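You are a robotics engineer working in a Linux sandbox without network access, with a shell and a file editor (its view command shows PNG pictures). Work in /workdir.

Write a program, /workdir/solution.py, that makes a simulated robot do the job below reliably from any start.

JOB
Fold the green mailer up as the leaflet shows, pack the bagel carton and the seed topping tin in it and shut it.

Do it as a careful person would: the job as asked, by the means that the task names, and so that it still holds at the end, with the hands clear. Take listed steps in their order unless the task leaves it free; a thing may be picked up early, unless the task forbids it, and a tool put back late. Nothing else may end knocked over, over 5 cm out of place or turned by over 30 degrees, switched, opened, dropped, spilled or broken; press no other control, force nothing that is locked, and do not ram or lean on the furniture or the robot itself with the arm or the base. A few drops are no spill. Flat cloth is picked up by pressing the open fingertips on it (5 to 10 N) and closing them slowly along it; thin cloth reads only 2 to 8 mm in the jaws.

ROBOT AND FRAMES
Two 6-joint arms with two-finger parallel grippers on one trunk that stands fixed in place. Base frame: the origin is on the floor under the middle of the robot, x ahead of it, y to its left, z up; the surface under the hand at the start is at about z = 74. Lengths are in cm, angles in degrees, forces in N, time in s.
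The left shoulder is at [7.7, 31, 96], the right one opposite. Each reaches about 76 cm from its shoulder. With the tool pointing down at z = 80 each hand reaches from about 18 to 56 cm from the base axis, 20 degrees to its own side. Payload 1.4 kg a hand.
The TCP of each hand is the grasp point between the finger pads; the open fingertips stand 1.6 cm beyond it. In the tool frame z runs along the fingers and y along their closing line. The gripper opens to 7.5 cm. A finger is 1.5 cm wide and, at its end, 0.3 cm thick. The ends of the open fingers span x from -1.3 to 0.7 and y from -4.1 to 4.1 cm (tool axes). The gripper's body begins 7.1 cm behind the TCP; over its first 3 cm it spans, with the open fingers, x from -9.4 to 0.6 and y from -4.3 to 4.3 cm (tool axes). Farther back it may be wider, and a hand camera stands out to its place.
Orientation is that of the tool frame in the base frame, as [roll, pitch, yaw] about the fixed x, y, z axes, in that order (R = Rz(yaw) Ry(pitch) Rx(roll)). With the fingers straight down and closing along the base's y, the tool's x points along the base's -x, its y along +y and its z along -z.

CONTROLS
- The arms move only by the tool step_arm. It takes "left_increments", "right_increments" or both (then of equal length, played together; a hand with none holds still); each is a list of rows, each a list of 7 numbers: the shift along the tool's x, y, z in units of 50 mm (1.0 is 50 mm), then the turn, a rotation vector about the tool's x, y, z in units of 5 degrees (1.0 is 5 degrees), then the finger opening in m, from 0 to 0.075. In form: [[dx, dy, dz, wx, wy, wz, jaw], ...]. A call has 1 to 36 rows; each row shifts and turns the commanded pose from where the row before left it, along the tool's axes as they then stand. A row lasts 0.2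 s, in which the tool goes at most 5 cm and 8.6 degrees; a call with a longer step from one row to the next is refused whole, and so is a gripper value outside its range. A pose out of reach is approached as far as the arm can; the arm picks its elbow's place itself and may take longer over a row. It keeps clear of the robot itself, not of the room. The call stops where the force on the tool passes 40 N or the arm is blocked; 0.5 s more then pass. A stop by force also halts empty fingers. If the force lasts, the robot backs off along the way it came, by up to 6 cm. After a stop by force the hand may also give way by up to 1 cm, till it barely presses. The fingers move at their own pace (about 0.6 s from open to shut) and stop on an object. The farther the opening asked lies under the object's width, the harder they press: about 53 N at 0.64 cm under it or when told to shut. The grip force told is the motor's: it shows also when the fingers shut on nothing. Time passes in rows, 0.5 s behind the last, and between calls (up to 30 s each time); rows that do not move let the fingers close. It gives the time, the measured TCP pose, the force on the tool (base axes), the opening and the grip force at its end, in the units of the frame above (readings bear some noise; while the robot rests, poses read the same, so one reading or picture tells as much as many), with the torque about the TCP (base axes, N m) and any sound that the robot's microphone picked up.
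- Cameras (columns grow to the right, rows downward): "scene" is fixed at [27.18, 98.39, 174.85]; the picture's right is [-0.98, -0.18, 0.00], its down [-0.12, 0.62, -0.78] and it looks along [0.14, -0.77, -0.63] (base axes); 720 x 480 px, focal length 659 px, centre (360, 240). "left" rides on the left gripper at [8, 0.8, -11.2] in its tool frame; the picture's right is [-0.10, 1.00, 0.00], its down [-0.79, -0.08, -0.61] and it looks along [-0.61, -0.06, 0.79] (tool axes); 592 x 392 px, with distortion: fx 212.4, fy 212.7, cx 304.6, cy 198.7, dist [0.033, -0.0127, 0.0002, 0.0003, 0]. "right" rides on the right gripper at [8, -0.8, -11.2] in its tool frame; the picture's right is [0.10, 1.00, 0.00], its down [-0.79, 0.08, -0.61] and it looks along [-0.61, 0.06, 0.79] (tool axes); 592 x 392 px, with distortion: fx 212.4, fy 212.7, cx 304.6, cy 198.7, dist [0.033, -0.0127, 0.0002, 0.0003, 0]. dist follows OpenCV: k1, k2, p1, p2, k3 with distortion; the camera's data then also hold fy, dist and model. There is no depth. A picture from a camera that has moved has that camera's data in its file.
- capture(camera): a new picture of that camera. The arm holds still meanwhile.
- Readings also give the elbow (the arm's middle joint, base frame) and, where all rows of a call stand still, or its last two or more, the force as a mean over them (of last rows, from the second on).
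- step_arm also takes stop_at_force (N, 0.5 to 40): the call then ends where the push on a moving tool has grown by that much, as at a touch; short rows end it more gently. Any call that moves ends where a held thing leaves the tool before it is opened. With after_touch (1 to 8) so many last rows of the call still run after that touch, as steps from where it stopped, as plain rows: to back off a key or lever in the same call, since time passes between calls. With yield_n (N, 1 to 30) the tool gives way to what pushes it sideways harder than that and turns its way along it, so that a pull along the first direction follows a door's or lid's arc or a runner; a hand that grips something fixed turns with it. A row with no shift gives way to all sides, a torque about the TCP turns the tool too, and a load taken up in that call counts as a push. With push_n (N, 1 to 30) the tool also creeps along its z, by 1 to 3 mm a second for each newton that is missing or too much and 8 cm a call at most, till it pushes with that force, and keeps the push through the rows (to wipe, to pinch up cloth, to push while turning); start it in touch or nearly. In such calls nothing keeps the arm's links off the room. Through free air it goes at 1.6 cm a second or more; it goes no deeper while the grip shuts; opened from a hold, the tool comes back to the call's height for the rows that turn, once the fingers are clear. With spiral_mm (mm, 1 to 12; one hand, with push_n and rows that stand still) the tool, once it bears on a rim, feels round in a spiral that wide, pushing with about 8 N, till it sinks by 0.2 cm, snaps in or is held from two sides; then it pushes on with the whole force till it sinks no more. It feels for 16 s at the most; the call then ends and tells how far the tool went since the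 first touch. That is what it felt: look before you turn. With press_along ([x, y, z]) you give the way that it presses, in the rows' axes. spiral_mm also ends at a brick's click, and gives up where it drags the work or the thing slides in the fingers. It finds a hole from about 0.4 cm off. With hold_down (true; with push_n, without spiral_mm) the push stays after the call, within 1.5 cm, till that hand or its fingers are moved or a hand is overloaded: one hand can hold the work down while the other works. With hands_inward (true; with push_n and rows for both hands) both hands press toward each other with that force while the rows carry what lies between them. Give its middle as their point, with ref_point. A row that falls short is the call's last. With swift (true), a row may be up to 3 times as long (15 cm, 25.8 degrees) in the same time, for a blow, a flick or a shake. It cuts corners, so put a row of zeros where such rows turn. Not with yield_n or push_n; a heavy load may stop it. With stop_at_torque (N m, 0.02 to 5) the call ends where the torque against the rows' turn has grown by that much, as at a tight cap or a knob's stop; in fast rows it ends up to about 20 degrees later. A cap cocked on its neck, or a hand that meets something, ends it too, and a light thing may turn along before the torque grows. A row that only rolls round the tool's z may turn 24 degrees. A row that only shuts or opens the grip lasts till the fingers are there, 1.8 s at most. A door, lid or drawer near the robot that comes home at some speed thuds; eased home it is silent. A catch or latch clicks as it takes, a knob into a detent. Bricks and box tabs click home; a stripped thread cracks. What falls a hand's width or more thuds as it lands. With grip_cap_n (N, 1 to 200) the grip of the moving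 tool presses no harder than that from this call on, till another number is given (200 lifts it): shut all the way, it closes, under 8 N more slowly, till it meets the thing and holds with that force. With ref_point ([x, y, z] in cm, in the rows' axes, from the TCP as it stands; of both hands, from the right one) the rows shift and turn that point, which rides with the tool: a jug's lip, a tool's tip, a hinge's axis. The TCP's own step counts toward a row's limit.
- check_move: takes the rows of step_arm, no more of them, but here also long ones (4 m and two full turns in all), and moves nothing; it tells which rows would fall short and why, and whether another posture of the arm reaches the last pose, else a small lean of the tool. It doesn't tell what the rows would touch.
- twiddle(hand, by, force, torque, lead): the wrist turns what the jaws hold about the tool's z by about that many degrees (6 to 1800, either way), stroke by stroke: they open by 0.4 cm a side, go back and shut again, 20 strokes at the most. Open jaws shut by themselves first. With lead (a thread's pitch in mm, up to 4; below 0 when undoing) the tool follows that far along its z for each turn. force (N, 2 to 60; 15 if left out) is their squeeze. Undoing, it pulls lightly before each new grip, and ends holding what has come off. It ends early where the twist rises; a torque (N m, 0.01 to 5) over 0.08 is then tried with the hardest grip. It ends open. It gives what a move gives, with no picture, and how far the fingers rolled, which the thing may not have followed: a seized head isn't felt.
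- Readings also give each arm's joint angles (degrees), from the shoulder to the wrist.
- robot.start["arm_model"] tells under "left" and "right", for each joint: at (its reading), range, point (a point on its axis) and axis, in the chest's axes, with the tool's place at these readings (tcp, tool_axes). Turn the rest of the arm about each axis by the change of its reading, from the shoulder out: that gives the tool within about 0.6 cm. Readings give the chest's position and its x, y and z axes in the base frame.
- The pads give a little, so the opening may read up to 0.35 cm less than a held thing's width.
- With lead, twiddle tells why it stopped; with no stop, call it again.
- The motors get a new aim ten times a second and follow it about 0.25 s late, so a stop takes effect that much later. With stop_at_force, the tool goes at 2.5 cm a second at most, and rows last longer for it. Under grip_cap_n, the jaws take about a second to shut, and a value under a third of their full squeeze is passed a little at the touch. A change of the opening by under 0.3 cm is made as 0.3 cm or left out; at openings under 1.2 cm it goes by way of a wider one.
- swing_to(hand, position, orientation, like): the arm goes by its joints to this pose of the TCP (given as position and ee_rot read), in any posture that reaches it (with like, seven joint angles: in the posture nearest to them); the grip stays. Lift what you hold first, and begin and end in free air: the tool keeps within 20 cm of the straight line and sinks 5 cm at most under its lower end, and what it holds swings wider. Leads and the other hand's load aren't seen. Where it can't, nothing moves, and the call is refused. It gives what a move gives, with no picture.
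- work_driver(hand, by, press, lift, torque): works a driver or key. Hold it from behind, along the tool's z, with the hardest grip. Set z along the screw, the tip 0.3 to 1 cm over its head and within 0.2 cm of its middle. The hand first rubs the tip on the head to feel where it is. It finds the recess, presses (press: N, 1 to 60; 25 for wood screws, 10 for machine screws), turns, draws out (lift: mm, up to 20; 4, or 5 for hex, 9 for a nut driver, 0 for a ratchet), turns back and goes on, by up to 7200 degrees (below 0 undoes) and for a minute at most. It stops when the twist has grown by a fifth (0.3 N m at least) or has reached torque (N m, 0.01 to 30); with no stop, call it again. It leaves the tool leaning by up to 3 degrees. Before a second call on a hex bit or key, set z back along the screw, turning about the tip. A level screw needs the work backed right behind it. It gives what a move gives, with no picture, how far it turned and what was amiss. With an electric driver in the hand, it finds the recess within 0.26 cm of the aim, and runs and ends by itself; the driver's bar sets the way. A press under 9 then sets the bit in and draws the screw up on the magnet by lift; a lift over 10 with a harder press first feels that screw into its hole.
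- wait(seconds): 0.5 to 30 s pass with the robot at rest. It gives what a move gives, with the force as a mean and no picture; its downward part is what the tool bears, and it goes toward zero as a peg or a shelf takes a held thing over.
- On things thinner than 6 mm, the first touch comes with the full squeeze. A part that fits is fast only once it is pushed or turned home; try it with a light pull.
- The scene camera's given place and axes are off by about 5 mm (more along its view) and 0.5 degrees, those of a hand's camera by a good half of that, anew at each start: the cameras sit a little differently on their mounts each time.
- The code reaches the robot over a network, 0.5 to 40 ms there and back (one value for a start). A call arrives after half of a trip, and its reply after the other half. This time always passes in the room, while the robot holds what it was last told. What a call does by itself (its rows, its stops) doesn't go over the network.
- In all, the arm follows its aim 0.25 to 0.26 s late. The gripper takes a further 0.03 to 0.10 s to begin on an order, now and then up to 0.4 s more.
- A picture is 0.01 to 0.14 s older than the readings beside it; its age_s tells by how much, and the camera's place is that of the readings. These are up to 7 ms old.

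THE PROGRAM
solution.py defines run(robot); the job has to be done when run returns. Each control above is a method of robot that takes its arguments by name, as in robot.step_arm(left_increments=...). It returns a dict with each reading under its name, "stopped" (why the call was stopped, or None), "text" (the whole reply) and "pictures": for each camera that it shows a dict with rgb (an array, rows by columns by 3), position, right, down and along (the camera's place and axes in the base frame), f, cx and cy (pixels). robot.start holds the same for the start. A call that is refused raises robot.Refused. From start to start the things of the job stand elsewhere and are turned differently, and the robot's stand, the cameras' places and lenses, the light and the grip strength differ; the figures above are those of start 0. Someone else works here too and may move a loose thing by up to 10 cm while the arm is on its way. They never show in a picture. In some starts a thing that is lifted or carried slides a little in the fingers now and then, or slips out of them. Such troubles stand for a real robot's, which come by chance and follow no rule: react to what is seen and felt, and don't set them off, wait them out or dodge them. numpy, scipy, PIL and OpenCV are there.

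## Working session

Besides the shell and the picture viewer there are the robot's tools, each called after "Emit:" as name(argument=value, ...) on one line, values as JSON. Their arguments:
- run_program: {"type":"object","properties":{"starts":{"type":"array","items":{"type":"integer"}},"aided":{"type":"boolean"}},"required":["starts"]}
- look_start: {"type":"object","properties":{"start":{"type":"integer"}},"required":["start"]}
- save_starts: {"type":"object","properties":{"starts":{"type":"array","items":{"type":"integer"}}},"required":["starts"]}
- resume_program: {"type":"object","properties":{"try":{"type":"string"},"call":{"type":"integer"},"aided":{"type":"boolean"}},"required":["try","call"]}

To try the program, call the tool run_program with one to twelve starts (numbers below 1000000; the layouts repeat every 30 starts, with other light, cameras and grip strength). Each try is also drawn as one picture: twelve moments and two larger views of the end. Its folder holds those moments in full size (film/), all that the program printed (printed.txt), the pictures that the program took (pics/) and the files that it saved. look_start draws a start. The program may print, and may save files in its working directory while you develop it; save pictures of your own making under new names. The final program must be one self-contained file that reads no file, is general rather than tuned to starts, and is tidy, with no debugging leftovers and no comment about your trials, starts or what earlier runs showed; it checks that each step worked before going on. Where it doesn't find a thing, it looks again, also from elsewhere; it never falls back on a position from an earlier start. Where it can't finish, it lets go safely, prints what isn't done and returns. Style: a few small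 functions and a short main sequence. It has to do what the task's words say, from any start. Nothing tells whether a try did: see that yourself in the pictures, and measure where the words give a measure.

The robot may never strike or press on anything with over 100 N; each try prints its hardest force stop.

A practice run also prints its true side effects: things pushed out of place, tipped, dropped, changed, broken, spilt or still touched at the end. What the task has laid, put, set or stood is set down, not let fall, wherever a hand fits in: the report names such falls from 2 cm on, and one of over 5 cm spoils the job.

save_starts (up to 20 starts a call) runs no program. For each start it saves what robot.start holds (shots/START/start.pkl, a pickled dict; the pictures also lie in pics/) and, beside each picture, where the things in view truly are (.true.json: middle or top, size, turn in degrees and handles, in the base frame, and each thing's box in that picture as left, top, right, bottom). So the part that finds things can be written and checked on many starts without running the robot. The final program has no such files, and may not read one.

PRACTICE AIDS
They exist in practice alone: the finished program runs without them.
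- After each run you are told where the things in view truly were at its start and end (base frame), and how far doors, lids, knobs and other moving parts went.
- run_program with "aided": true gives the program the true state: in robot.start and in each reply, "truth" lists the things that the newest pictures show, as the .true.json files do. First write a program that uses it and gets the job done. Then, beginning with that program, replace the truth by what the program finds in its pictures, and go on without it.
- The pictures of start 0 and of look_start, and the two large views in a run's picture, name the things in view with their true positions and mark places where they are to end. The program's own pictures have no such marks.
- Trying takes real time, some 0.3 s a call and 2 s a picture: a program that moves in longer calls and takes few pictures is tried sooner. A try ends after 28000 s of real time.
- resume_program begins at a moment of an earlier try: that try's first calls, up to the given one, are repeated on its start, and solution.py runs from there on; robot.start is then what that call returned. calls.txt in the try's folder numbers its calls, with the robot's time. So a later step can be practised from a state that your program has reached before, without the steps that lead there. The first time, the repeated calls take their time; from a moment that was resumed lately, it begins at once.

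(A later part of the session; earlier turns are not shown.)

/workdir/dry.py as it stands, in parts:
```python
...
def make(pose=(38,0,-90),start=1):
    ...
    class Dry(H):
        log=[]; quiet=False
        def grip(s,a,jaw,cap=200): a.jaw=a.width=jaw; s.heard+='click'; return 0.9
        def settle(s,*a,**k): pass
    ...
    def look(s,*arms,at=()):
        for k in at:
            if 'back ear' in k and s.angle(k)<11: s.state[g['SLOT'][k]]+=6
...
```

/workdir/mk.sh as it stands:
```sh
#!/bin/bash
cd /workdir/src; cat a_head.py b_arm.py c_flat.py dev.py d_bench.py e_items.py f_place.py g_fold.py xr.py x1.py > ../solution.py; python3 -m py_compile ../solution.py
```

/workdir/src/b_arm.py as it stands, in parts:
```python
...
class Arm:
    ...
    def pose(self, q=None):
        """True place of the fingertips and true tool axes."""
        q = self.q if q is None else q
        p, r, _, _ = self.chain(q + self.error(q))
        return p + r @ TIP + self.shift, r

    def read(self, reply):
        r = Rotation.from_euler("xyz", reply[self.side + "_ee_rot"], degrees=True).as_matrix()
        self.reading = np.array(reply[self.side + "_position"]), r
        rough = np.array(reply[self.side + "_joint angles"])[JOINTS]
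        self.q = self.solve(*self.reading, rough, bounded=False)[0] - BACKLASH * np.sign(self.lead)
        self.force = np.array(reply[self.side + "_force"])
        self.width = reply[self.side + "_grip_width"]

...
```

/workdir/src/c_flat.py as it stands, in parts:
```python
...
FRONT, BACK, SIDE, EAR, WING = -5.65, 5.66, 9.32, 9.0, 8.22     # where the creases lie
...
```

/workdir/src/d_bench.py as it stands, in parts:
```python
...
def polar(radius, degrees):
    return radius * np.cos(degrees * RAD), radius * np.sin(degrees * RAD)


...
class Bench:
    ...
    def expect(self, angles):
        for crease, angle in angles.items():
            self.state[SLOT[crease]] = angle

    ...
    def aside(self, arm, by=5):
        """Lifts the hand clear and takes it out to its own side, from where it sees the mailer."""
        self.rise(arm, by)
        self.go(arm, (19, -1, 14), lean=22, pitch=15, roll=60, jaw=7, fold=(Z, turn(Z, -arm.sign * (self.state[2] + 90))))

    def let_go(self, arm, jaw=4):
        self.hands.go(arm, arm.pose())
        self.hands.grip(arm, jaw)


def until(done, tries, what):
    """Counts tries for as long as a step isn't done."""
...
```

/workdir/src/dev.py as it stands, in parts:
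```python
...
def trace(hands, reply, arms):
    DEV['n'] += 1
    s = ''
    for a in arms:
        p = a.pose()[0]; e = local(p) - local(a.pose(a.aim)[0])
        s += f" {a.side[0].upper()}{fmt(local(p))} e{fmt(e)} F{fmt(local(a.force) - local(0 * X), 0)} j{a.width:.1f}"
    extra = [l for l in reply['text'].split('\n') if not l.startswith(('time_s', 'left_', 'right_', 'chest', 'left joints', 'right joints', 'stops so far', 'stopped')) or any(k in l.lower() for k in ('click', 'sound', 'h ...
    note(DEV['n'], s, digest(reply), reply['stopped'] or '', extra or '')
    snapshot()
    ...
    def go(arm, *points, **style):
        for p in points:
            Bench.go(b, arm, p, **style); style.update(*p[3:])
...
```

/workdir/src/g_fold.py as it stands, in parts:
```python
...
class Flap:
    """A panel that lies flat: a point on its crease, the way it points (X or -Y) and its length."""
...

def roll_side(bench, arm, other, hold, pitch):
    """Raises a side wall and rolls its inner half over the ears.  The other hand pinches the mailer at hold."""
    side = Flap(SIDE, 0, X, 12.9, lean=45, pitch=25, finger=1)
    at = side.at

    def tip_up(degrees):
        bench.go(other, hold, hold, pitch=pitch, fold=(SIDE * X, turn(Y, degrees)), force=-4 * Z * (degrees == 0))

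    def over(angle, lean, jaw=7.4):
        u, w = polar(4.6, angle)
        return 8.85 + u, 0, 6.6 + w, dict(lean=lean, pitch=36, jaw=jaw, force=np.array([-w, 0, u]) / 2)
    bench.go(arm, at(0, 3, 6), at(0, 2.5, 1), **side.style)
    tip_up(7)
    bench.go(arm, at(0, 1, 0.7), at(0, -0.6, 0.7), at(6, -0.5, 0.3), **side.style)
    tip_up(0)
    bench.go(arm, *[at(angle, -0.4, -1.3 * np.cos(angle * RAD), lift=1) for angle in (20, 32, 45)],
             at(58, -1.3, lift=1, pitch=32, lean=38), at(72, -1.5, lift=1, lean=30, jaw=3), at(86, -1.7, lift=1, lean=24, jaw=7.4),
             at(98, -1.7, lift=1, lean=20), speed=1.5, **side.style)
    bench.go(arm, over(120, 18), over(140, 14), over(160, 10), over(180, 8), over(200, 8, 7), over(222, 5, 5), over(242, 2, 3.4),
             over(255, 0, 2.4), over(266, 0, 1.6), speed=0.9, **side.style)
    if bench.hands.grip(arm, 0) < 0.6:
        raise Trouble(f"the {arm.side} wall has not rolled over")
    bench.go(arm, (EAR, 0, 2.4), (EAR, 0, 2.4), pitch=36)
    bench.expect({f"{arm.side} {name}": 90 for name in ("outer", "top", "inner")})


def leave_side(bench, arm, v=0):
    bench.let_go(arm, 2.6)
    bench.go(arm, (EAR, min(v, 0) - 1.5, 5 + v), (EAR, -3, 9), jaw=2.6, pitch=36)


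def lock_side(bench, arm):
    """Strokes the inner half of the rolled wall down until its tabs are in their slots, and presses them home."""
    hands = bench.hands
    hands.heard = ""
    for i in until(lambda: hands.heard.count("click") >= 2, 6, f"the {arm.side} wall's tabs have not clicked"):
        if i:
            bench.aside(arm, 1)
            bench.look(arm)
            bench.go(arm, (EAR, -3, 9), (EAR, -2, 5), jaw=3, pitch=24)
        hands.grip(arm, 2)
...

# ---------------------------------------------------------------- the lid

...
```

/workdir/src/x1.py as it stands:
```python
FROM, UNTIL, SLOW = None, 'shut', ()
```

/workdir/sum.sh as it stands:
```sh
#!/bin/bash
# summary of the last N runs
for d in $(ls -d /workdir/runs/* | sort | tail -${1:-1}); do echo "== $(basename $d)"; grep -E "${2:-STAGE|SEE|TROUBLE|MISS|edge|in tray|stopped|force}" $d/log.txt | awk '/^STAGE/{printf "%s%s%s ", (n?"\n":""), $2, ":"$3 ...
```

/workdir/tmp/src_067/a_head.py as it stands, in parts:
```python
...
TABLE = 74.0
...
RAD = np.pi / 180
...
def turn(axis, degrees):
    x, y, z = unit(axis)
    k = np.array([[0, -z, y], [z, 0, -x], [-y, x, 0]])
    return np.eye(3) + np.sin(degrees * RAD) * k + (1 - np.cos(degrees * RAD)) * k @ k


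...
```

```bash
cd /workdir && ./sum.sh 2 | cut -c1-170 | head -120
```

```text
== 077_start20
lay:0 
   (46.3 -5.0 -84.5) err (-0.11 0.04 0.45)   
   edge 32.5 leaflet 85.0
   (46.3 -5.0 -84.6) err (-0.11 0.02 0.44)   
   (41.2 1.1 -91.8) err (-0.15 0.07 0.22)   
   (43.0 -0.3 -90.0) err (-0.04 0.06 0.03)   
   (42.9 -0.3 -90.0) err (-0.06 0.07 0.03)   
lbe:58 
   (42.9 -0.5 -90.0) err (-0.09 -0.07 0.05) 359 lbe=-3/0 
   (42.9 -0.5 -90.0) err (-0.09 -0.03 -0.01) 355 lbe=5/8 
   (42.9 -0.6 -90.0) err (-0.10 -0.05 -0.04) 356 lbe=11/14 
   (43.0 -0.6 -90.4) err (-0.15 -0.05 -0.39) 368 lbe=94/90 
rbe:87 
   (42.9 -0.5 -90.4) err (-0.21 0.14 -0.37) 462 rbe=-1/0 
   (42.9 -0.4 -90.3) err (-0.21 0.17 -0.33) 450 rbe=9/9 
   (42.9 -0.4 -90.3) err (-0.21 0.16 -0.29) 448 rbe=16/17 
   (42.9 -0.4 -90.3) err (-0.20 0.17 -0.29) 480 rbe=91/89 
front:116 
   (40.1 3.0 -48.2) err (-0.03 0.05 -0.25) 650 front=25/25 
   (40.1 3.0 -48.2) err (-0.13 0.07 -0.23) 692 front=82/82 
square:142 
   (40.1 -0.2 -91.0) err (-0.04 0.07 0.00) 598  
rfe:155 
   (40.2 -0.0 -88.3) err (-0.10 0.06 -0.29) 408  
   (40.3 0.0 -87.7) err (-0.10 0.02 0.30) 638 front=83/82 rfe=98/92 
lfe:170 
   (40.4 -0.3 -90.4) err (-0.05 -0.07 0.59) 320 rfe=99/92 
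   (40.4 -0.4 -91.5) err (-0.04 0.02 0.45) 639 front=83/82 lfe=92/91 rfe=98/92 
back:185 
   (39.3 0.0 -89.8) err (-0.15 0.04 0.16) 415 back=88/89 lid=1/0 rfe=98/92 
right:197 
   (39.6 0.0 -89.6) err (-0.14 0.01 0.37) 344 rfe=98/90 rt=90/79 ri=90/100 
left:219 
   (39.6 -0.0 -89.5) err (-0.11 0.09 -0.48) 307 rfe=98/90 rt=90/79 ri=90/101 
   (22.7 20.5 -85.1) err (0.97 8.67 -4.08) 72 lid=2/-3 lt=90/75 li=90/104 rfe=98/90 rt=90/78 ri=90/101 !!
   TROUBLE an arm was stopped
== 077_start25
lay:0 
   (44.5 -23.7 -14.2) err (-0.03 -0.17 -0.15)   
   edge 17.5 leaflet 67.0
   (44.5 -23.7 -14.1) err (-0.02 -0.17 -0.13)   
   (40.4 -15.1 -21.1) err (0.02 -0.17 -0.06)   
   (36.9 -5.5 -21.7) err (0.02 -0.19 0.29)   
   (34.5 -1.7 -80.8) err (0.06 -0.14 0.18)   
   (35.3 0.3 -91.1) err (-0.03 -0.12 -0.11)   
   (35.2 0.3 -91.1) err (-0.09 -0.10 -0.10)   
lbe:73 
   (35.2 0.2 -91.1) err (-0.01 -0.18 -0.13) 333 lbe=-4/0 
   (35.2 0.2 -91.3) err (0.00 -0.20 -0.25) 315 lbe=5/9 
   (35.1 0.2 -91.3) err (-0.08 -0.22 -0.34) 364 lbe=13/15 
   (35.1 0.2 -91.3) err (-0.06 -0.20 -0.33) 391 lbe=94/89 
rbe:102 
   (35.2 0.3 -91.3) err (0.04 -0.11 -0.32) 445 rbe=-1/0 
   (35.3 0.3 -91.3) err (0.05 -0.11 -0.29) 440 rbe=10/11 
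   (35.2 0.3 -91.3) err (0.04 -0.10 -0.25) 447 rbe=16/17 
   (35.3 0.3 -91.3) err (0.06 -0.12 -0.26) 448 rbe=100/90 
front:131 
   (37.1 2.7 -47.7) err (0.02 -0.16 0.33) 605 front=27/27 
   (37.1 2.8 -47.6) err (0.02 -0.15 0.41) 659 front=84/83 
square:157 
   (35.5 -0.1 -90.5) err (0.03 -0.11 -0.46) 534  
rfe:170 
   (35.6 0.2 -87.4) err (-0.08 -0.11 -0.41) 425  
   (35.8 0.3 -86.5) err (0.01 -0.14 -0.47) 599 front=84/83 rfe=93/91 
lfe:185 
   (36.0 0.2 -88.2) err (-0.00 -0.10 -0.18) 370  
   (36.2 0.1 -89.0) err (-0.04 -0.12 -0.02) 618 front=85/83 lfe=93/90 
back:200 
   (38.6 0.1 -90.0) err (-0.03 -0.17 -0.01) 395 back=88/89 lid=-0/-2 
right:212 
   218  R(8.7 0.4 2.7) e(-0.7 0.4 0.7) F(1 1 -1) j1.6 M(39.0 0.2 -87 tilt1) fw=83 lbe=87 riw=102 row=89 rwt=70 stopped in row 16 (right hand): the held t
   (38.5 0.2 -88.5) err (0.00 -0.11 0.52) 359 front=83/88 lid=3/-1 rt=90/79 ri=90/100 
left:235 
   (38.6 -0.1 -87.9) err (-0.07 -0.09 0.13) 329 rt=89/79 ri=90/101 
   263  L(-9.1 -2.0 0.5) e(-0.1 -0.5 -0.8) F(-0 0 -0) j1.8 M(36.9 0.7 -88) bw=88 lfe=90 liw=98 lwt=74 stopped in row 7 (left hand): the force on the tool
   TROUBLE an arm was stopped
```

View /workdir/runs/077_start20/film.png

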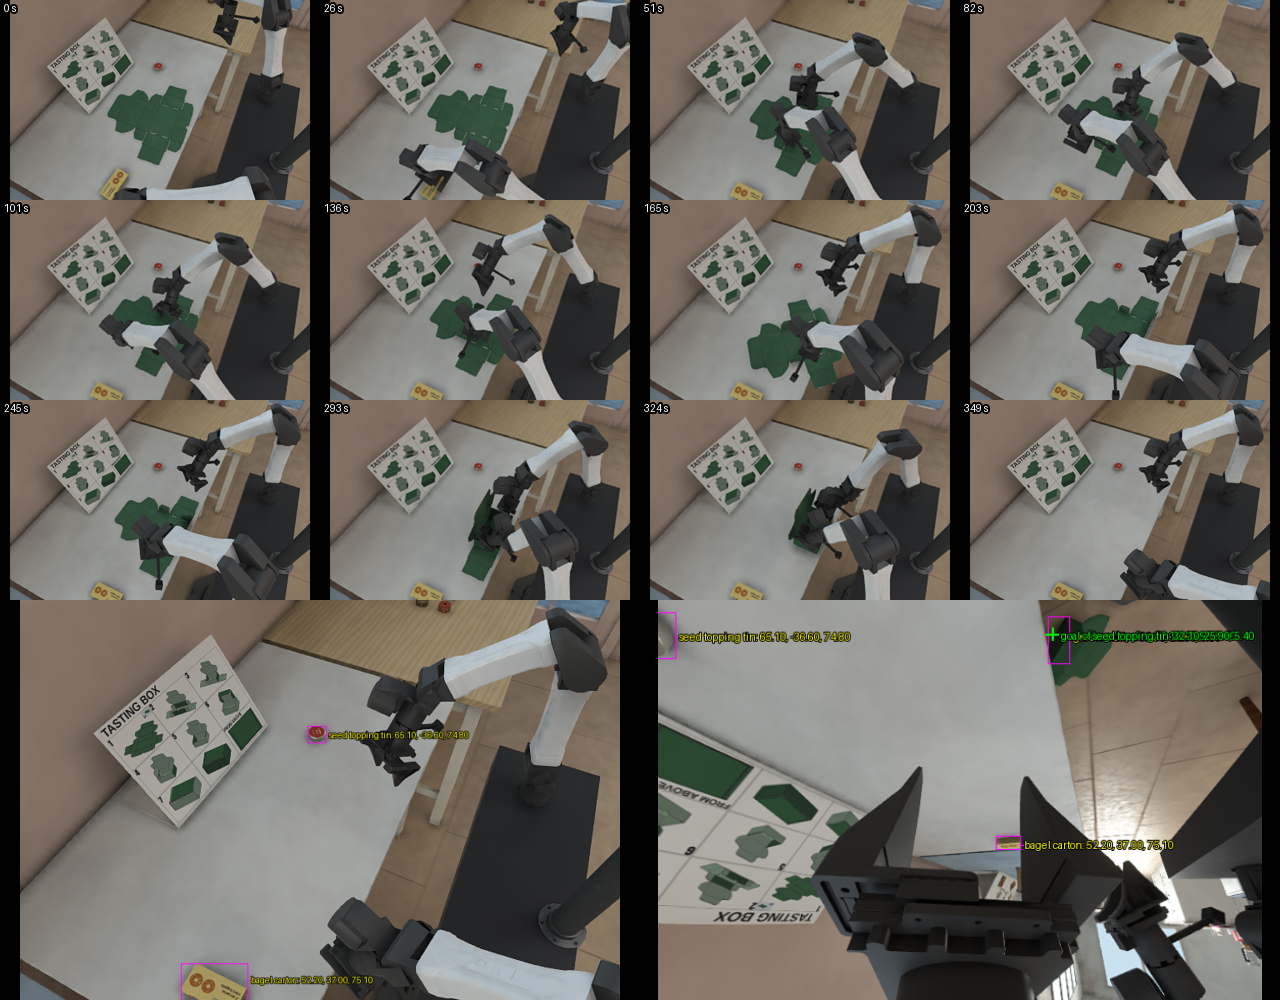

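```bash
cd /workdir && awk '/STAGE right/,0' runs/077_start20/log.txt | cut -c1-260 | head -80
```

```text
STAGE right 197
198  R(24.6 -0.1 1.0) e(-0.1 -0.1 -0.0) F(1 -0 4) j0.0   
199  L(-9.4 3.1 3.7) e(0.0 0.2 0.2) F(2 1 -0) j0.2 M(40.0 0.1 -88 tilt6) bw=90 lbe=88 low=6  
200  R(21.5 -0.3 1.4) e(-0.1 -0.3 -0.2) F(2 3 -6) j0.0   
201  L(-9.0 2.9 3.6) e(0.0 0.0 0.1) F(-1 -1 7) j0.2 M(40.0 0.1 -88) bw=89 riw=4 row=10 rwt=5  
202  R(11.1 0.0 9.7) e(-0.1 0.0 -0.1) F(4 -3 1) j7.4 rbe=90 rfe=92 riw=11 row=90 rwt=13  
203  R(8.8 0.3 2.6) e(-0.6 0.3 0.6) F(-5 -0 5) j1.8 M(40.0 -0.1 -87) fw=83 lbe=87 rbe=89 rfe=89 riw=87 row=89 rwt=81  
204  R(9.0 0.3 2.7) e(-0.3 0.3 0.7) F(-2 -1 2) j0.9 M(40.1 -0.1 -87) lbe=88 rbe=90 rfe=90 riw=111 row=90 rwt=69  
205  R(9.0 0.3 2.7) e(-0.3 0.3 0.7) F(-3 0 2) j0.9   
206  R(8.8 0.3 2.8) e(-0.2 0.3 0.4) F(3 -4 3) j0.9 M(40.0 0.0 -88) bw=90 riw=110 rwt=70  
207  R(8.6 0.2 2.8) e(-0.4 0.2 0.4) F(2 -3 2) j2.0 bw=89 rfe=89 riw=100 row=89 rwt=68  
208  R(8.4 -1.0 3.6) e(-0.6 0.5 0.0) F(1 -4 -1) j2.0 M(39.8 0.1 -89) lbe=89 rbe=89 riw=97 rwt=66  
209  R(8.7 -1.2 3.6) e(-0.3 0.3 0.0) F(3 -3 1) j0.9 M(39.7 0.1 -89) fw=82 lbe=90 rbe=90 rfe=90 riw=111 row=90 rwt=69  
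210  R(8.7 -1.2 3.6) e(-0.3 0.3 0.0) F(2 -3 0) j0.9   
211  R(9.0 -1.9 0.7) e(-0.0 -0.4 -0.7) F(-2 2 15) j0.9 M(39.7 0.0 -90) fw=87 riw=100 rwt=80  ['heard: click, click']
212  R(8.8 -1.6 1.0) e(-0.2 0.3 0.3) F(1 -1 4) j0.9 fw=88  
213  R(8.8 -1.6 1.0) e(-0.2 0.3 0.3) F(1 0 3) j2.6 rwt=79  
214  R(9.0 -3.1 8.7) e(-0.0 -0.1 -0.3) F(0 1 -5) j2.6   
215  R(9.1 -1.4 8.4) e(0.3 -0.3 -0.6) F(-1 2 -4) j0.0   
216  R(9.2 -1.5 9.1) e(0.1 -0.1 -0.3) F(-0 0 -2) j0.0   
217  R(18.9 -1.1 13.8) e(-0.1 -0.0 -0.2) F(-3 7 0) j7.0 fw=88  
  SEE (39.6 0.0 -89.6) err (-0.14 0.01 0.37) 344 rfe=98/90 rt=90/79 ri=90/100 
STAGE left 219
220  R(9.0 -0.0 2.4) e(-0.0 -0.0 -0.1) F(1 -3 3) j3.0 rbe=90 rfe=90 riw=100  
221  R(8.8 0.1 2.5) e(-0.2 0.1 -0.1) F(1 -3 1) j0.9 M(39.7 -0.1 -90) riw=101  
222  R(8.8 0.1 2.5) e(-0.2 0.1 -0.1) F(1 -2 2) j0.9   
223  L(-8.7 2.8 3.7) e(0.1 0.1 0.1) F(-4 -3 -0) j0.2   
224  L(-8.8 2.8 3.7) e(0.0 0.1 0.2) F(0 -0 0) j3.0   
225  L(-10.0 -2.0 10.0) e(-0.0 -0.0 -0.0) F(1 4 -3) j3.0   
226  L(-10.1 -2.1 10.8) e(-0.1 -0.1 -0.2) F(-2 2 -4) j3.0   
227  L(-19.0 -1.1 13.8) e(0.0 -0.2 -0.2) F(1 1 -0) j7.0 M(39.7 -0.1 -89)  
  SEE (39.6 -0.0 -89.5) err (-0.11 0.09 -0.48) 307 rfe=98/90 rt=90/79 ri=90/101 
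230  L(-24.7 -0.2 0.9) e(0.0 -0.2 -0.1) F(-2 -0 4) j0.0   
231  R(9.4 0.1 2.5) e(0.0 0.1 -0.1) F(-4 5 -4) j0.9 M(39.8 -0.4 -90 tilt7)  
232  L(-21.5 -0.5 1.4) e(0.1 -0.5 -0.2) F(-0 1 -3) j0.0   
233  R(9.4 -0.3 2.4) e(0.4 -0.3 -0.1) F(5 -4 6) j0.9 M(39.5 -0.7 -90 tilt1) liw=2 low=6 lwt=3  
234  L(-11.1 0.1 10.0) e(0.2 0.1 0.1) F(-5 -6 -0) j7.4 M(39.7 -0.8 -91) lbe=90 lfe=90 liw=8 low=90 lwt=9  
235  L(-8.1 0.3 3.0) e(1.3 0.3 1.0) F(7 1 4) j2.0 M(39.7 -0.4 -91) lbe=89 lfe=89 liw=70 low=89 lwt=93  
236  L(-8.1 0.3 3.0) e(1.2 0.3 1.0) F(3 -1 4) j1.9 liw=73 lwt=91  
237  L(-7.9 0.4 3.1) e(1.1 0.4 0.7) F(-6 -5 5) j1.9 liw=75 lwt=90  
238  R(9.2 -0.1 2.5) e(0.0 0.1 0.1) F(2 -1 2) j0.9 M(39.7 -0.5 -91) liw=76 lwt=89  
239  R(9.2 -0.1 2.5) e(0.0 0.0 0.1) F(2 -2 2) j2.5 M(39.8 -0.6 -91 tilt1) liw=78 lwt=87 rwt=78  
240  R(9.2 -3.1 8.8) e(0.2 -0.1 -0.2) F(1 1 -4) j2.5 liw=80 lwt=86  
241  R(9.3 -3.3 9.5) e(0.1 -0.1 -0.3) F(1 -1 -4) j2.5 liw=81 lwt=85  
242  R(19.1 -1.2 13.8) e(0.1 -0.0 -0.2) F(-1 -5 -2) j7.0 bw=89 liw=83 lwt=84  
243  L(-8.1 0.6 3.2) e(1.0 0.6 0.8) F(-3 -2 3) j2.0 M(39.8 -0.3 -91) liw=80 lwt=85  
244  L(-8.9 -1.6 3.5) e(0.1 -0.1 -0.1) F(-5 -6 -1) j2.0 M(38.3 0.6 -89 tilt1) liw=78 lwt=86  
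245  L(-8.9 -1.6 3.5) e(0.1 -0.1 -0.1) F(-2 -3 1) j1.8 M(38.3 0.5 -89 tilt1) lbe=90 liw=82 lwt=85  
246  L(-8.9 -1.6 3.5) e(0.1 -0.1 -0.1) F(-3 -2 1) j1.8   
247  L(-9.1 -2.3 0.4) e(-0.1 -0.8 -1.0) F(0 2 17) j1.9 M(38.1 0.6 -89) lfe=90 liw=95 lwt=76  
248  L(-9.0 -2.1 0.5) e(0.0 0.2 0.1) F(-4 -4 6) j1.9 liw=96 lwt=75  
249  L(-9.2 -2.0 0.6) e(-0.1 0.3 0.3) F(-0 0 1) j2.6 M(38.1 1.1 -90) lbe=89 lfe=89 liw=88 lwt=76  
250  L(-9.3 -3.2 8.6) e(-0.3 -0.2 -0.4) F(1 2 -4) j2.6 M(36.6 1.8 -91 tilt19) lwt=77  
251  L(-9.4 -0.9 8.7) e(-0.5 0.1 -0.3) F(-1 0 -4) j0.9 M(30.3 9.6 -176 tilt32) bw=88 lbe=90 lfe=90 liw=107 low=90 lwt=74 rfe=90 riw=101  
252  L(-9.5 -1.0 9.5) e(-0.1 -0.1 -0.3) F(1 -0 -3) j0.9 M(30.1 9.7 -176 tilt32) lwt=73  
253  L(-19.1 -1.1 13.8) e(-0.0 -0.3 -0.2) F(3 7 0) j7.0 M(24.3 11.9 -91 tilt39) bw=87 l=-2 liw=104 llw=-2 lwt=75 rbe=90 rwt=78  
254   scene M(23.8 11.8 -88 tilt39)
255   left M(21.7 11.8 -81 tilt26) l=-3 riw=101 row=90
  SEE (22.7 20.5 -85.1) err (0.97 8.67 -4.08) 72 lid=2/-3 lt=90/75 li=90/104 rfe=98/90 rt=90/78 ri=90/101 !!
256  L(-4.4 4.6 11.2) e(4.6 6.6 6.2) F(2 2 1) j4.4 M(32.3 25.8 46 tilt88)  ["left hand out of reach, approached as far as the arm can: row 6 (row 6: the arm would meet the robot's body; short by 1.5 cm and 4.0 degrees)", 'heard: thud, thud']
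TROUBLE an arm was stopped
```

```bash
cd /workdir && awk '/STAGE right/,0' runs/077_start25/log.txt | cut -c1-260 | head -80
```

```text
STAGE right 212
213  R(24.7 -0.1 0.8) e(-0.1 -0.1 -0.2) F(1 -1 4) j0.0   
214  L(-9.5 2.9 3.6) e(-0.1 0.0 0.1) F(3 3 0) j0.2 M(38.7 0.5 -89 tilt6) bw=90 lbe=89 low=6  
215  R(21.4 -0.3 1.5) e(-0.2 -0.3 -0.1) F(2 3 -4) j0.0   
216  L(-9.3 2.8 3.6) e(-0.3 -0.1 0.1) F(-5 -3 7) j0.2 M(38.6 0.5 -88) lbe=88 riw=4 row=8 rwt=4  
217  R(11.1 0.1 9.9) e(-0.1 0.1 0.0) F(4 -5 0) j7.3 M(38.7 0.5 -88) rbe=90 riw=10 row=90 rwt=12  
218  R(8.7 0.4 2.7) e(-0.7 0.4 0.7) F(1 1 -1) j1.6 M(39.0 0.2 -87 tilt1) fw=83 lbe=87 riw=102 row=89 rwt=70 stopped in row 16 (right hand): the held thing left the tool; the commanded pose is now the measured one 
219  R(8.8 0.4 2.7) e(-0.5 0.4 0.7) F(-1 0 -0) j0.8 M(39.0 0.4 -87 tilt1) lbe=88 riw=111 row=90 rwt=69  
220  R(8.8 0.4 2.7) e(-0.5 0.4 0.7) F(0 -0 -0) j0.8   
221  R(8.8 0.2 2.6) e(-0.2 0.2 0.2) F(3 -3 3) j0.8 M(38.8 0.5 -88)  
222  R(8.7 0.3 2.7) e(-0.3 0.3 0.3) F(0 -0 0) j2.1 M(38.8 0.4 -88) riw=102 row=89 rwt=68  
223  R(8.6 -1.1 3.8) e(-0.4 0.4 0.2) F(1 -2 0) j1.8 M(38.6 0.3 -89) rbe=89 rfe=89 riw=99 rwt=67  
224  R(8.8 -1.2 3.7) e(-0.2 0.3 0.1) F(2 -2 1) j1.0 lbe=89 rbe=90 rfe=90 riw=109 row=90 rwt=69  
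225  R(8.9 -1.3 3.7) e(-0.1 0.3 0.1) F(0 -1 1) j0.9 riw=111  
226  R(8.9 -1.3 3.7) e(-0.1 0.3 0.1) F(1 -1 1) j0.9   
227  R(9.1 -1.8 2.6) e(0.1 -0.3 1.2) F(2 -4 32) j0.9 M(38.5 0.3 -89) riw=100 rwt=80  ['heard: click, click']
228  R(8.9 -1.2 3.4) e(-0.2 0.6 0.9) F(4 -5 7) j0.9 fw=87  
229  R(8.9 -1.2 3.5) e(-0.3 0.7 1.0) F(-1 1 0) j2.6 M(38.6 0.3 -89) fw=88 rwt=79  
230  R(9.3 -3.2 8.7) e(0.3 -0.2 -0.3) F(-2 2 -4) j2.6   
231  R(9.2 -1.4 8.5) e(0.4 -0.4 -0.5) F(2 -2 -3) j0.0   
232  R(9.5 -1.6 9.1) e(0.3 -0.2 -0.4) F(-1 -0 -4) j0.0 M(38.5 0.3 -89)  
233  R(19.4 -1.1 13.9) e(0.4 -0.1 -0.1) F(-2 6 0) j7.0 fw=88  
  SEE (38.5 0.2 -88.5) err (0.00 -0.11 0.52) 359 front=83/88 lid=3/-1 rt=90/79 ri=90/100 
STAGE left 235
236  R(9.6 -0.2 2.5) e(0.6 -0.2 -0.1) F(3 -7 3) j3.0 M(38.6 0.3 -89) rbe=90 rfe=90 riw=100  
237  R(9.2 0.0 2.6) e(0.2 0.0 0.0) F(2 -3 1) j0.8 M(38.7 0.0 -88) fw=88 lbe=87 riw=101  
238  R(9.2 0.0 2.6) e(0.2 0.0 0.0) F(1 -3 1) j0.8   
239  L(-8.7 3.1 3.6) e(0.1 -0.0 -0.0) F(-2 -1 2) j0.2   
240  L(-8.7 3.1 3.6) e(0.0 0.0 -0.0) F(0 -1 2) j3.0   
241  L(-10.1 -2.1 9.9) e(-0.0 -0.1 -0.1) F(3 4 -3) j3.0   
242  L(-10.1 -2.2 10.7) e(-0.1 -0.1 -0.2) F(-1 0 -2) j3.0   
243  L(-19.0 -0.6 13.9) e(-0.0 -0.1 -0.1) F(0 -6 -2) j7.0   
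244   scene lfe=90
245   left lbe=87
  SEE (38.6 -0.1 -87.9) err (-0.07 -0.09 0.13) 329 rt=89/79 ri=90/101 
246  L(-25.1 -0.4 1.0) e(-0.3 -0.4 0.0) F(-1 -1 4) j0.0   
247  R(9.8 -0.1 2.6) e(0.4 -0.1 -0.0) F(-3 5 -3) j0.8 M(38.7 -0.7 -87 tilt5)  
248  L(-21.8 -0.6 1.5) e(-0.2 -0.6 -0.1) F(-2 3 -5) j0.0   
249  R(9.5 -0.3 2.5) e(0.5 -0.3 -0.1) F(5 -4 5) j0.9 M(38.6 -0.6 -88) liw=2 low=5 lwt=2  
250  L(-11.0 -0.0 9.9) e(0.3 -0.0 0.1) F(-3 -3 1) j7.4 M(38.8 -0.7 -88) lbe=90 liw=7 low=90 lwt=12  
251  L(-8.0 0.3 2.9) e(1.3 0.3 0.9) F(2 -2 4) j2.0 M(38.7 -0.4 -88) lfe=89 liw=70 low=89 lwt=93  
252  L(-8.1 0.3 2.9) e(1.3 0.3 0.9) F(4 -1 3) j2.0 liw=71 lwt=92  
253  L(-7.9 0.3 2.9) e(1.1 0.3 0.5) F(-4 -4 4) j1.9 liw=73 lwt=91 riw=102  
254  R(9.4 -0.3 2.5) e(0.0 0.1 0.1) F(5 -3 1) j0.8 lwt=90  
255  R(9.4 -0.2 2.6) e(0.1 0.1 0.1) F(3 -2 1) j2.6 M(39.0 -0.7 -89) lbe=89 liw=81 lwt=85 riw=101 rwt=78  
256  R(9.2 -3.1 8.6) e(0.2 -0.0 -0.4) F(2 1 -5) j2.6 liw=82  
257  R(9.5 -3.2 9.2) e(0.2 -0.2 -0.4) F(1 1 -3) j2.6 lwt=84  
258  R(19.3 -1.9 13.9) e(0.3 -0.2 -0.1) F(-1 -6 -3) j7.0 lbe=90 liw=86 lwt=82  
259  L(-8.1 0.6 3.0) e(0.9 0.7 0.6) F(-1 -3 4) j2.0 M(39.0 -0.3 -89) lbe=89 liw=81 lwt=84  
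260  L(-9.0 -1.6 3.5) e(-0.0 -0.1 -0.1) F(1 -1 -0) j2.0 M(37.2 0.7 -88 tilt1) liw=80 lwt=85 riw=101  
261  L(-9.0 -1.6 3.5) e(-0.0 -0.1 -0.1) F(-2 -2 2) j1.8 M(37.2 0.6 -88 tilt1) lbe=90 liw=84 lwt=83  
262  L(-9.0 -1.6 3.5) e(-0.0 -0.1 -0.1) F(-1 -3 1) j1.8   
263  L(-9.1 -2.0 0.5) e(-0.1 -0.5 -0.8) F(-0 0 -0) j1.8 M(36.9 0.7 -88) bw=88 lfe=90 liw=98 lwt=74 stopped in row 7 (left hand): the force on the tool passed its limit at 40 N (the readings are from after the stop); the commanded pose is now the measured one 
TROUBLE an arm was stopped
```

```bash
cd /workdir && cp -r src tmp/src_077 && python3 - <<'E'
s=open('src/g_fold.py').read()
a=s.index("def roll_side"); b=s.index("# ---------------------------------------------------------------- the lid")
new='''def roll_side(bench, arm, other, hold, pitch):
    """Raises a side wall and rolls its inner half over the ears.  The other hand pinches the mailer at hold.
    The finger creeps toward the crease at the end, or the tabs would wedge on the floor."""
    side = Flap(SIDE, 0, X, 12.9, lean=45, pitch=25, finger=1)
    at, held = side.at, other.pose()[0]

    def tip_up(degrees):
        bench.go(other, hold, hold, pitch=pitch, fold=(SIDE * X, turn(Y, degrees)), force=-4 * Z * (degrees == 0))

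    def over(angle, lean, jaw=7.4):
        u, w = polar(np.interp(angle, (120, 180, 266), (4.6, 4.9, 3.6)), angle)
        return 8.85 + u, 0, 6.6 + w, dict(lean=lean, pitch=36, jaw=jaw, force=np.array([-w, 0, u]) * 0.6)
    bench.go(arm, at(0, 3, 6), at(0, 2.5, 1), **side.style)
    tip_up(7)
    bench.go(arm, at(0, 1, 0.7), at(0, -0.6, 0.7), at(6, -0.5, 0.3), **side.style)
    tip_up(0)
    bench.go(arm, *[at(angle, -0.4, -1.3 * np.cos(angle * RAD), lift=1) for angle in (20, 32, 45)],
             at(58, -1.3, lift=1, pitch=32, lean=38), at(72, -1.5, lift=1, lean=30, jaw=3), at(86, -1.7, lift=1, lean=24, jaw=7.4),
             at(98, -1.7, lift=1, lean=20), speed=1.5, **side.style)
    bench.state[:2] += (other.pose()[0] - held)[:2]
    bench.go(arm, over(120, 18), over(140, 14), over(160, 10), over(180, 8), speed=0.9, **side.style)
    for _ in until(lambda: 0.6 < arm.width < 1.2, 3, f"the {arm.side} wall has not rolled over"):
        bench.go(arm, over(200, 8, 7), over(222, 5, 5), over(242, 2, 3.4), over(255, 0, 2.4), over(266, 0, 1.6), speed=0.9, **side.style)
        bench.hands.grip(arm, 0)
    bench.expect({f"{arm.side} {name}": 90 for name in ("outer", "top", "inner")})


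def leave_side(bench, arm):
    bench.let_go(arm, 2.6)
    bench.go(arm, (EAR, -1.5, 5), (EAR, -3, 9), jaw=2.6, pitch=36)
    bench.aside(arm, 1)


def lock_side(bench, arm):
    """Strokes the inner half of the rolled wall down between the fingers until both its tabs have clicked."""
    hands = bench.hands

    def locked():
        return hands.heard.count("click") >= 2
    for i in until(locked, 4, f"the {arm.side} wall's tabs have not clicked"):
        bench.let_go(arm, 1.7)
        bench.go(arm, (EAR, -1.5, 3.8), jaw=1.7, pitch=24)
        hands.grip(arm, 0, 7 + 3 * i)
        for w, share in ((3.7, 0.4), (3.5, 0.7), (3.2, 0.9), (2.8, 1), (2.4, 1), (2, 1), (1.6, 1)):
            bench.go(arm, (EAR, -1.5, w), pitch=24, force=-share * (18 + 3 * i) * Z)
            if locked() or arm.pose()[0][2] < TABLE + 1.5 or arm.force[2] > 30:
                break


def right_side(bench):
    left, right = bench.hands.arms
    bench.hands.heard = ""
    roll_side(bench, right, left, (EAR, 2.9, 3.5), 51)
    lock_side(bench, right)
    leave_side(bench, right)
    bench.look(right)


def left_side(bench):
    left, right = bench.hands.arms
    bench.go(right, (EAR, -3, 9), (EAR, -2, 5), (EAR, 0, 2.6), jaw=3, pitch=36)
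    bench.hands.grip(right, 0)
    bench.let_go(left, 3)
    bench.go(left, (EAR, 0, 7), (EAR + 1, -2, 10), pitch=51, jaw=3)
    bench.aside(left, 1)
    bench.look(left)
    bench.hands.heard = ""
    roll_side(bench, left, right, (EAR, 0, 2.6), 36)
    lock_side(bench, left)
    leave_side(bench, left)
    leave_side(bench, right)
    bench.look(left, right, at=["lid"])


'''
open('src/g_fold.py','w').write(s[:a]+new+s[b:])
s=open('dry.py').read()
s=s.replace("a.jaw=a.width=jaw; s.heard+='click'; return 0.9","a.jaw=jaw; a.width=jaw or 0.9; s.heard+='click'*(cap<9)*2; return 0.9")
open('dry.py','w').write(s)
s=open('src/dev.py').read()
s=s.replace("j{a.width:.1f}\"","j{a.width:.1f}/{reply[a.side + '_grip_force']:.0f}\"")
open('src/dev.py','w').write(s)
E
./mk.sh && python3 dry.py none 39,0,-90 2>&1 | cut -c1-200 | head -70; echo "FROM, UNTIL, SLOW = ('077_start20', 197, 'right'), 'shut', ()" > src/x1.py; ./mk.sh; sed -n '195,200p' runs/077_start20/calls.txt | cut -c1-150
```

```text
POSE 39,0,-90
  lbe    guard 5.7 phys 2.5 low 3.4 lim 32 trunk 13.0 lid -12.7 wr -3.8
  rbe    guard 5.5 phys 2.5 low 3.4 lim 32 trunk 13.5 lid -12.7 wr -3.9
  front  guard 3.4 phys 1.1 low 3.9 lim 14 trunk 2.2 lid -12.0 wr -3.9
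  square guard 11.6 phys 9.7 low 7.9 lim 25 trunk 9.3 lid 0.5 wr 2.5
  rfe    guard 3.8 phys 1.9 low 5.7 lim 38 trunk 6.2 lid 1.9 wr 2.5
  lfe    guard 3.8 phys 1.9 low 5.7 lim 38 trunk 6.2 lid 1.9 wr 2.3
  back   guard 6.5 phys 9.0 low 2.4 lim 20 trunk 3.0 lid -12.0 wr -3.2
  right  guard 4.9 phys 7.0 low 2.2 lim 29 trunk 1.1 lid 0.9 wr 2.9
  left   guard 4.4 phys 6.7 low 2.4 lim 29 trunk 0.4 lid 0.9 wr 2.8
  wings  guard 9.4 phys 8.0 low 9.5 lim 21 trunk 15.6 lid -7.8 wr 6.3
  shut   guard 3.8 phys 4.5 low 9.3 lim 18 trunk 5.4 lid -7.0 wr 4.6
195 262.9 s step_arm
196 262.9 s capture
197 263.0 s capture
198 266.1 s step_arm
199 267.2 s step_arm
200 268.4 s step_arm
```

Emit:
resume_program(try="077_start20", call=197, aided=true)

```text
start 20: the program ran to its end; ended at 497 s after 178 calls; force stops 0; side effects: none; picture: runs/078_start20/film.png
truly, at the start (base frame, cm): green mailer middle [46.4, -5.0, 74.1], turned -85.0 degrees; bagel carton middle [51.9, 32.2, 75.1], turned -96.0 degrees; green mailer inside top [46.8, -4.9, 74.3], turned -85.0 degrees; seed topping tin middle [65.1, -36.6, 74.8], turned -48.0 degrees; green mailer right inner wall middle [48.2, -24.3, 74.1], turned to 0.0 degrees (shut 90.0, open 0.0); green mailer right wall top middle [47.9, -20.9, 74.1], turned to 0.0 degrees (shut 90.0, open 0.0); green mailer right front ear middle [38.8, -17.2, 74.1], turned to -0.0 degrees (shut 90.0, open 0.0); green mailer left inner wall middle [44.5, 14.3, 74.1], turned to 0.0 degrees (shut 90.0, open 0.0)
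truly, at the end (base frame, cm): green mailer right wall top middle [41.2, -9.6, 80.5], turned to 78.3 degrees (shut 90.0, open 0.0); green mailer left wall top middle [41.4, 8.4, 80.5], turned to 79.8 degrees (shut 90.0, open 0.0); green mailer right outer wall middle [41.2, -10.0, 77.3], turned to 89.7 degrees (shut 90.0, open 0.0); green mailer left outer wall middle [41.4, 8.7, 77.3], turned to 89.6 degrees (shut 90.0, open 0.0); green mailer right inner wall middle [41.2, -9.3, 77.5], turned to 100.9 degrees (shut 90.0, open 0.0); green mailer left inner wall middle [41.4, 8.0, 77.5], turned to 99.5 degrees (shut 90.0, open 0.0); green mailer lid middle [41.3, -0.6, 80.2], turned to 91.2 degrees (shut 90.0, open 0.0); green mailer tuck flap middle [35.9, -0.6, 77.2], turned to 88.4 degrees (shut 90.0, open 0.0); green mailer front wall middle [35.6, -0.6, 77.3], turned to 89.2 degrees (shut 90.0, open 0.0); green mailer back wall middle [46.9, -0.7, 77.3], turned to 91.2 degrees (shut 90.0, open 0.0)
truly, parts that move: green mailer right inner wall turns from 90 (shut) to 0 (open) degrees: 0 at the start, 0 to 111.2 on the way, 100.9 at the end; green mailer right wall top turns from 90 (shut) to 0 (open) degrees: 0 at the start, 0 to 85.4 on the way, 78.3 at the end; green mailer right front ear turns from 90 (shut) to 0 (open) degrees: -0 at the start, -25.2 to 172 on the way, 89.5 at the end; green mailer left inner wall turns from 90 (shut) to 0 (open) degrees: 0 at the start, 0 to 108 on the way, 99.5 at the end; green mailer right outer wall turns from 90 (shut) to 0 (open) degrees: -0 at the start, -0 to 90.4 on the way, 89.7 at the end; green mailer left wall top turns from 90 (shut) to 0 (open) degrees: 0 at the start, 0 to 92.9 on the way, 79.8 at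 the end; green mailer left front ear turns from 90 (shut) to 0 (open) degrees: -0 at the start, -25.2 to 172 on the way, 89.5 at the end; green mailer left outer wall turns from 90 (shut) to 0 (open) degrees: -0 at the start, -0 to 90.4 on the way, 89.6 at the end
```

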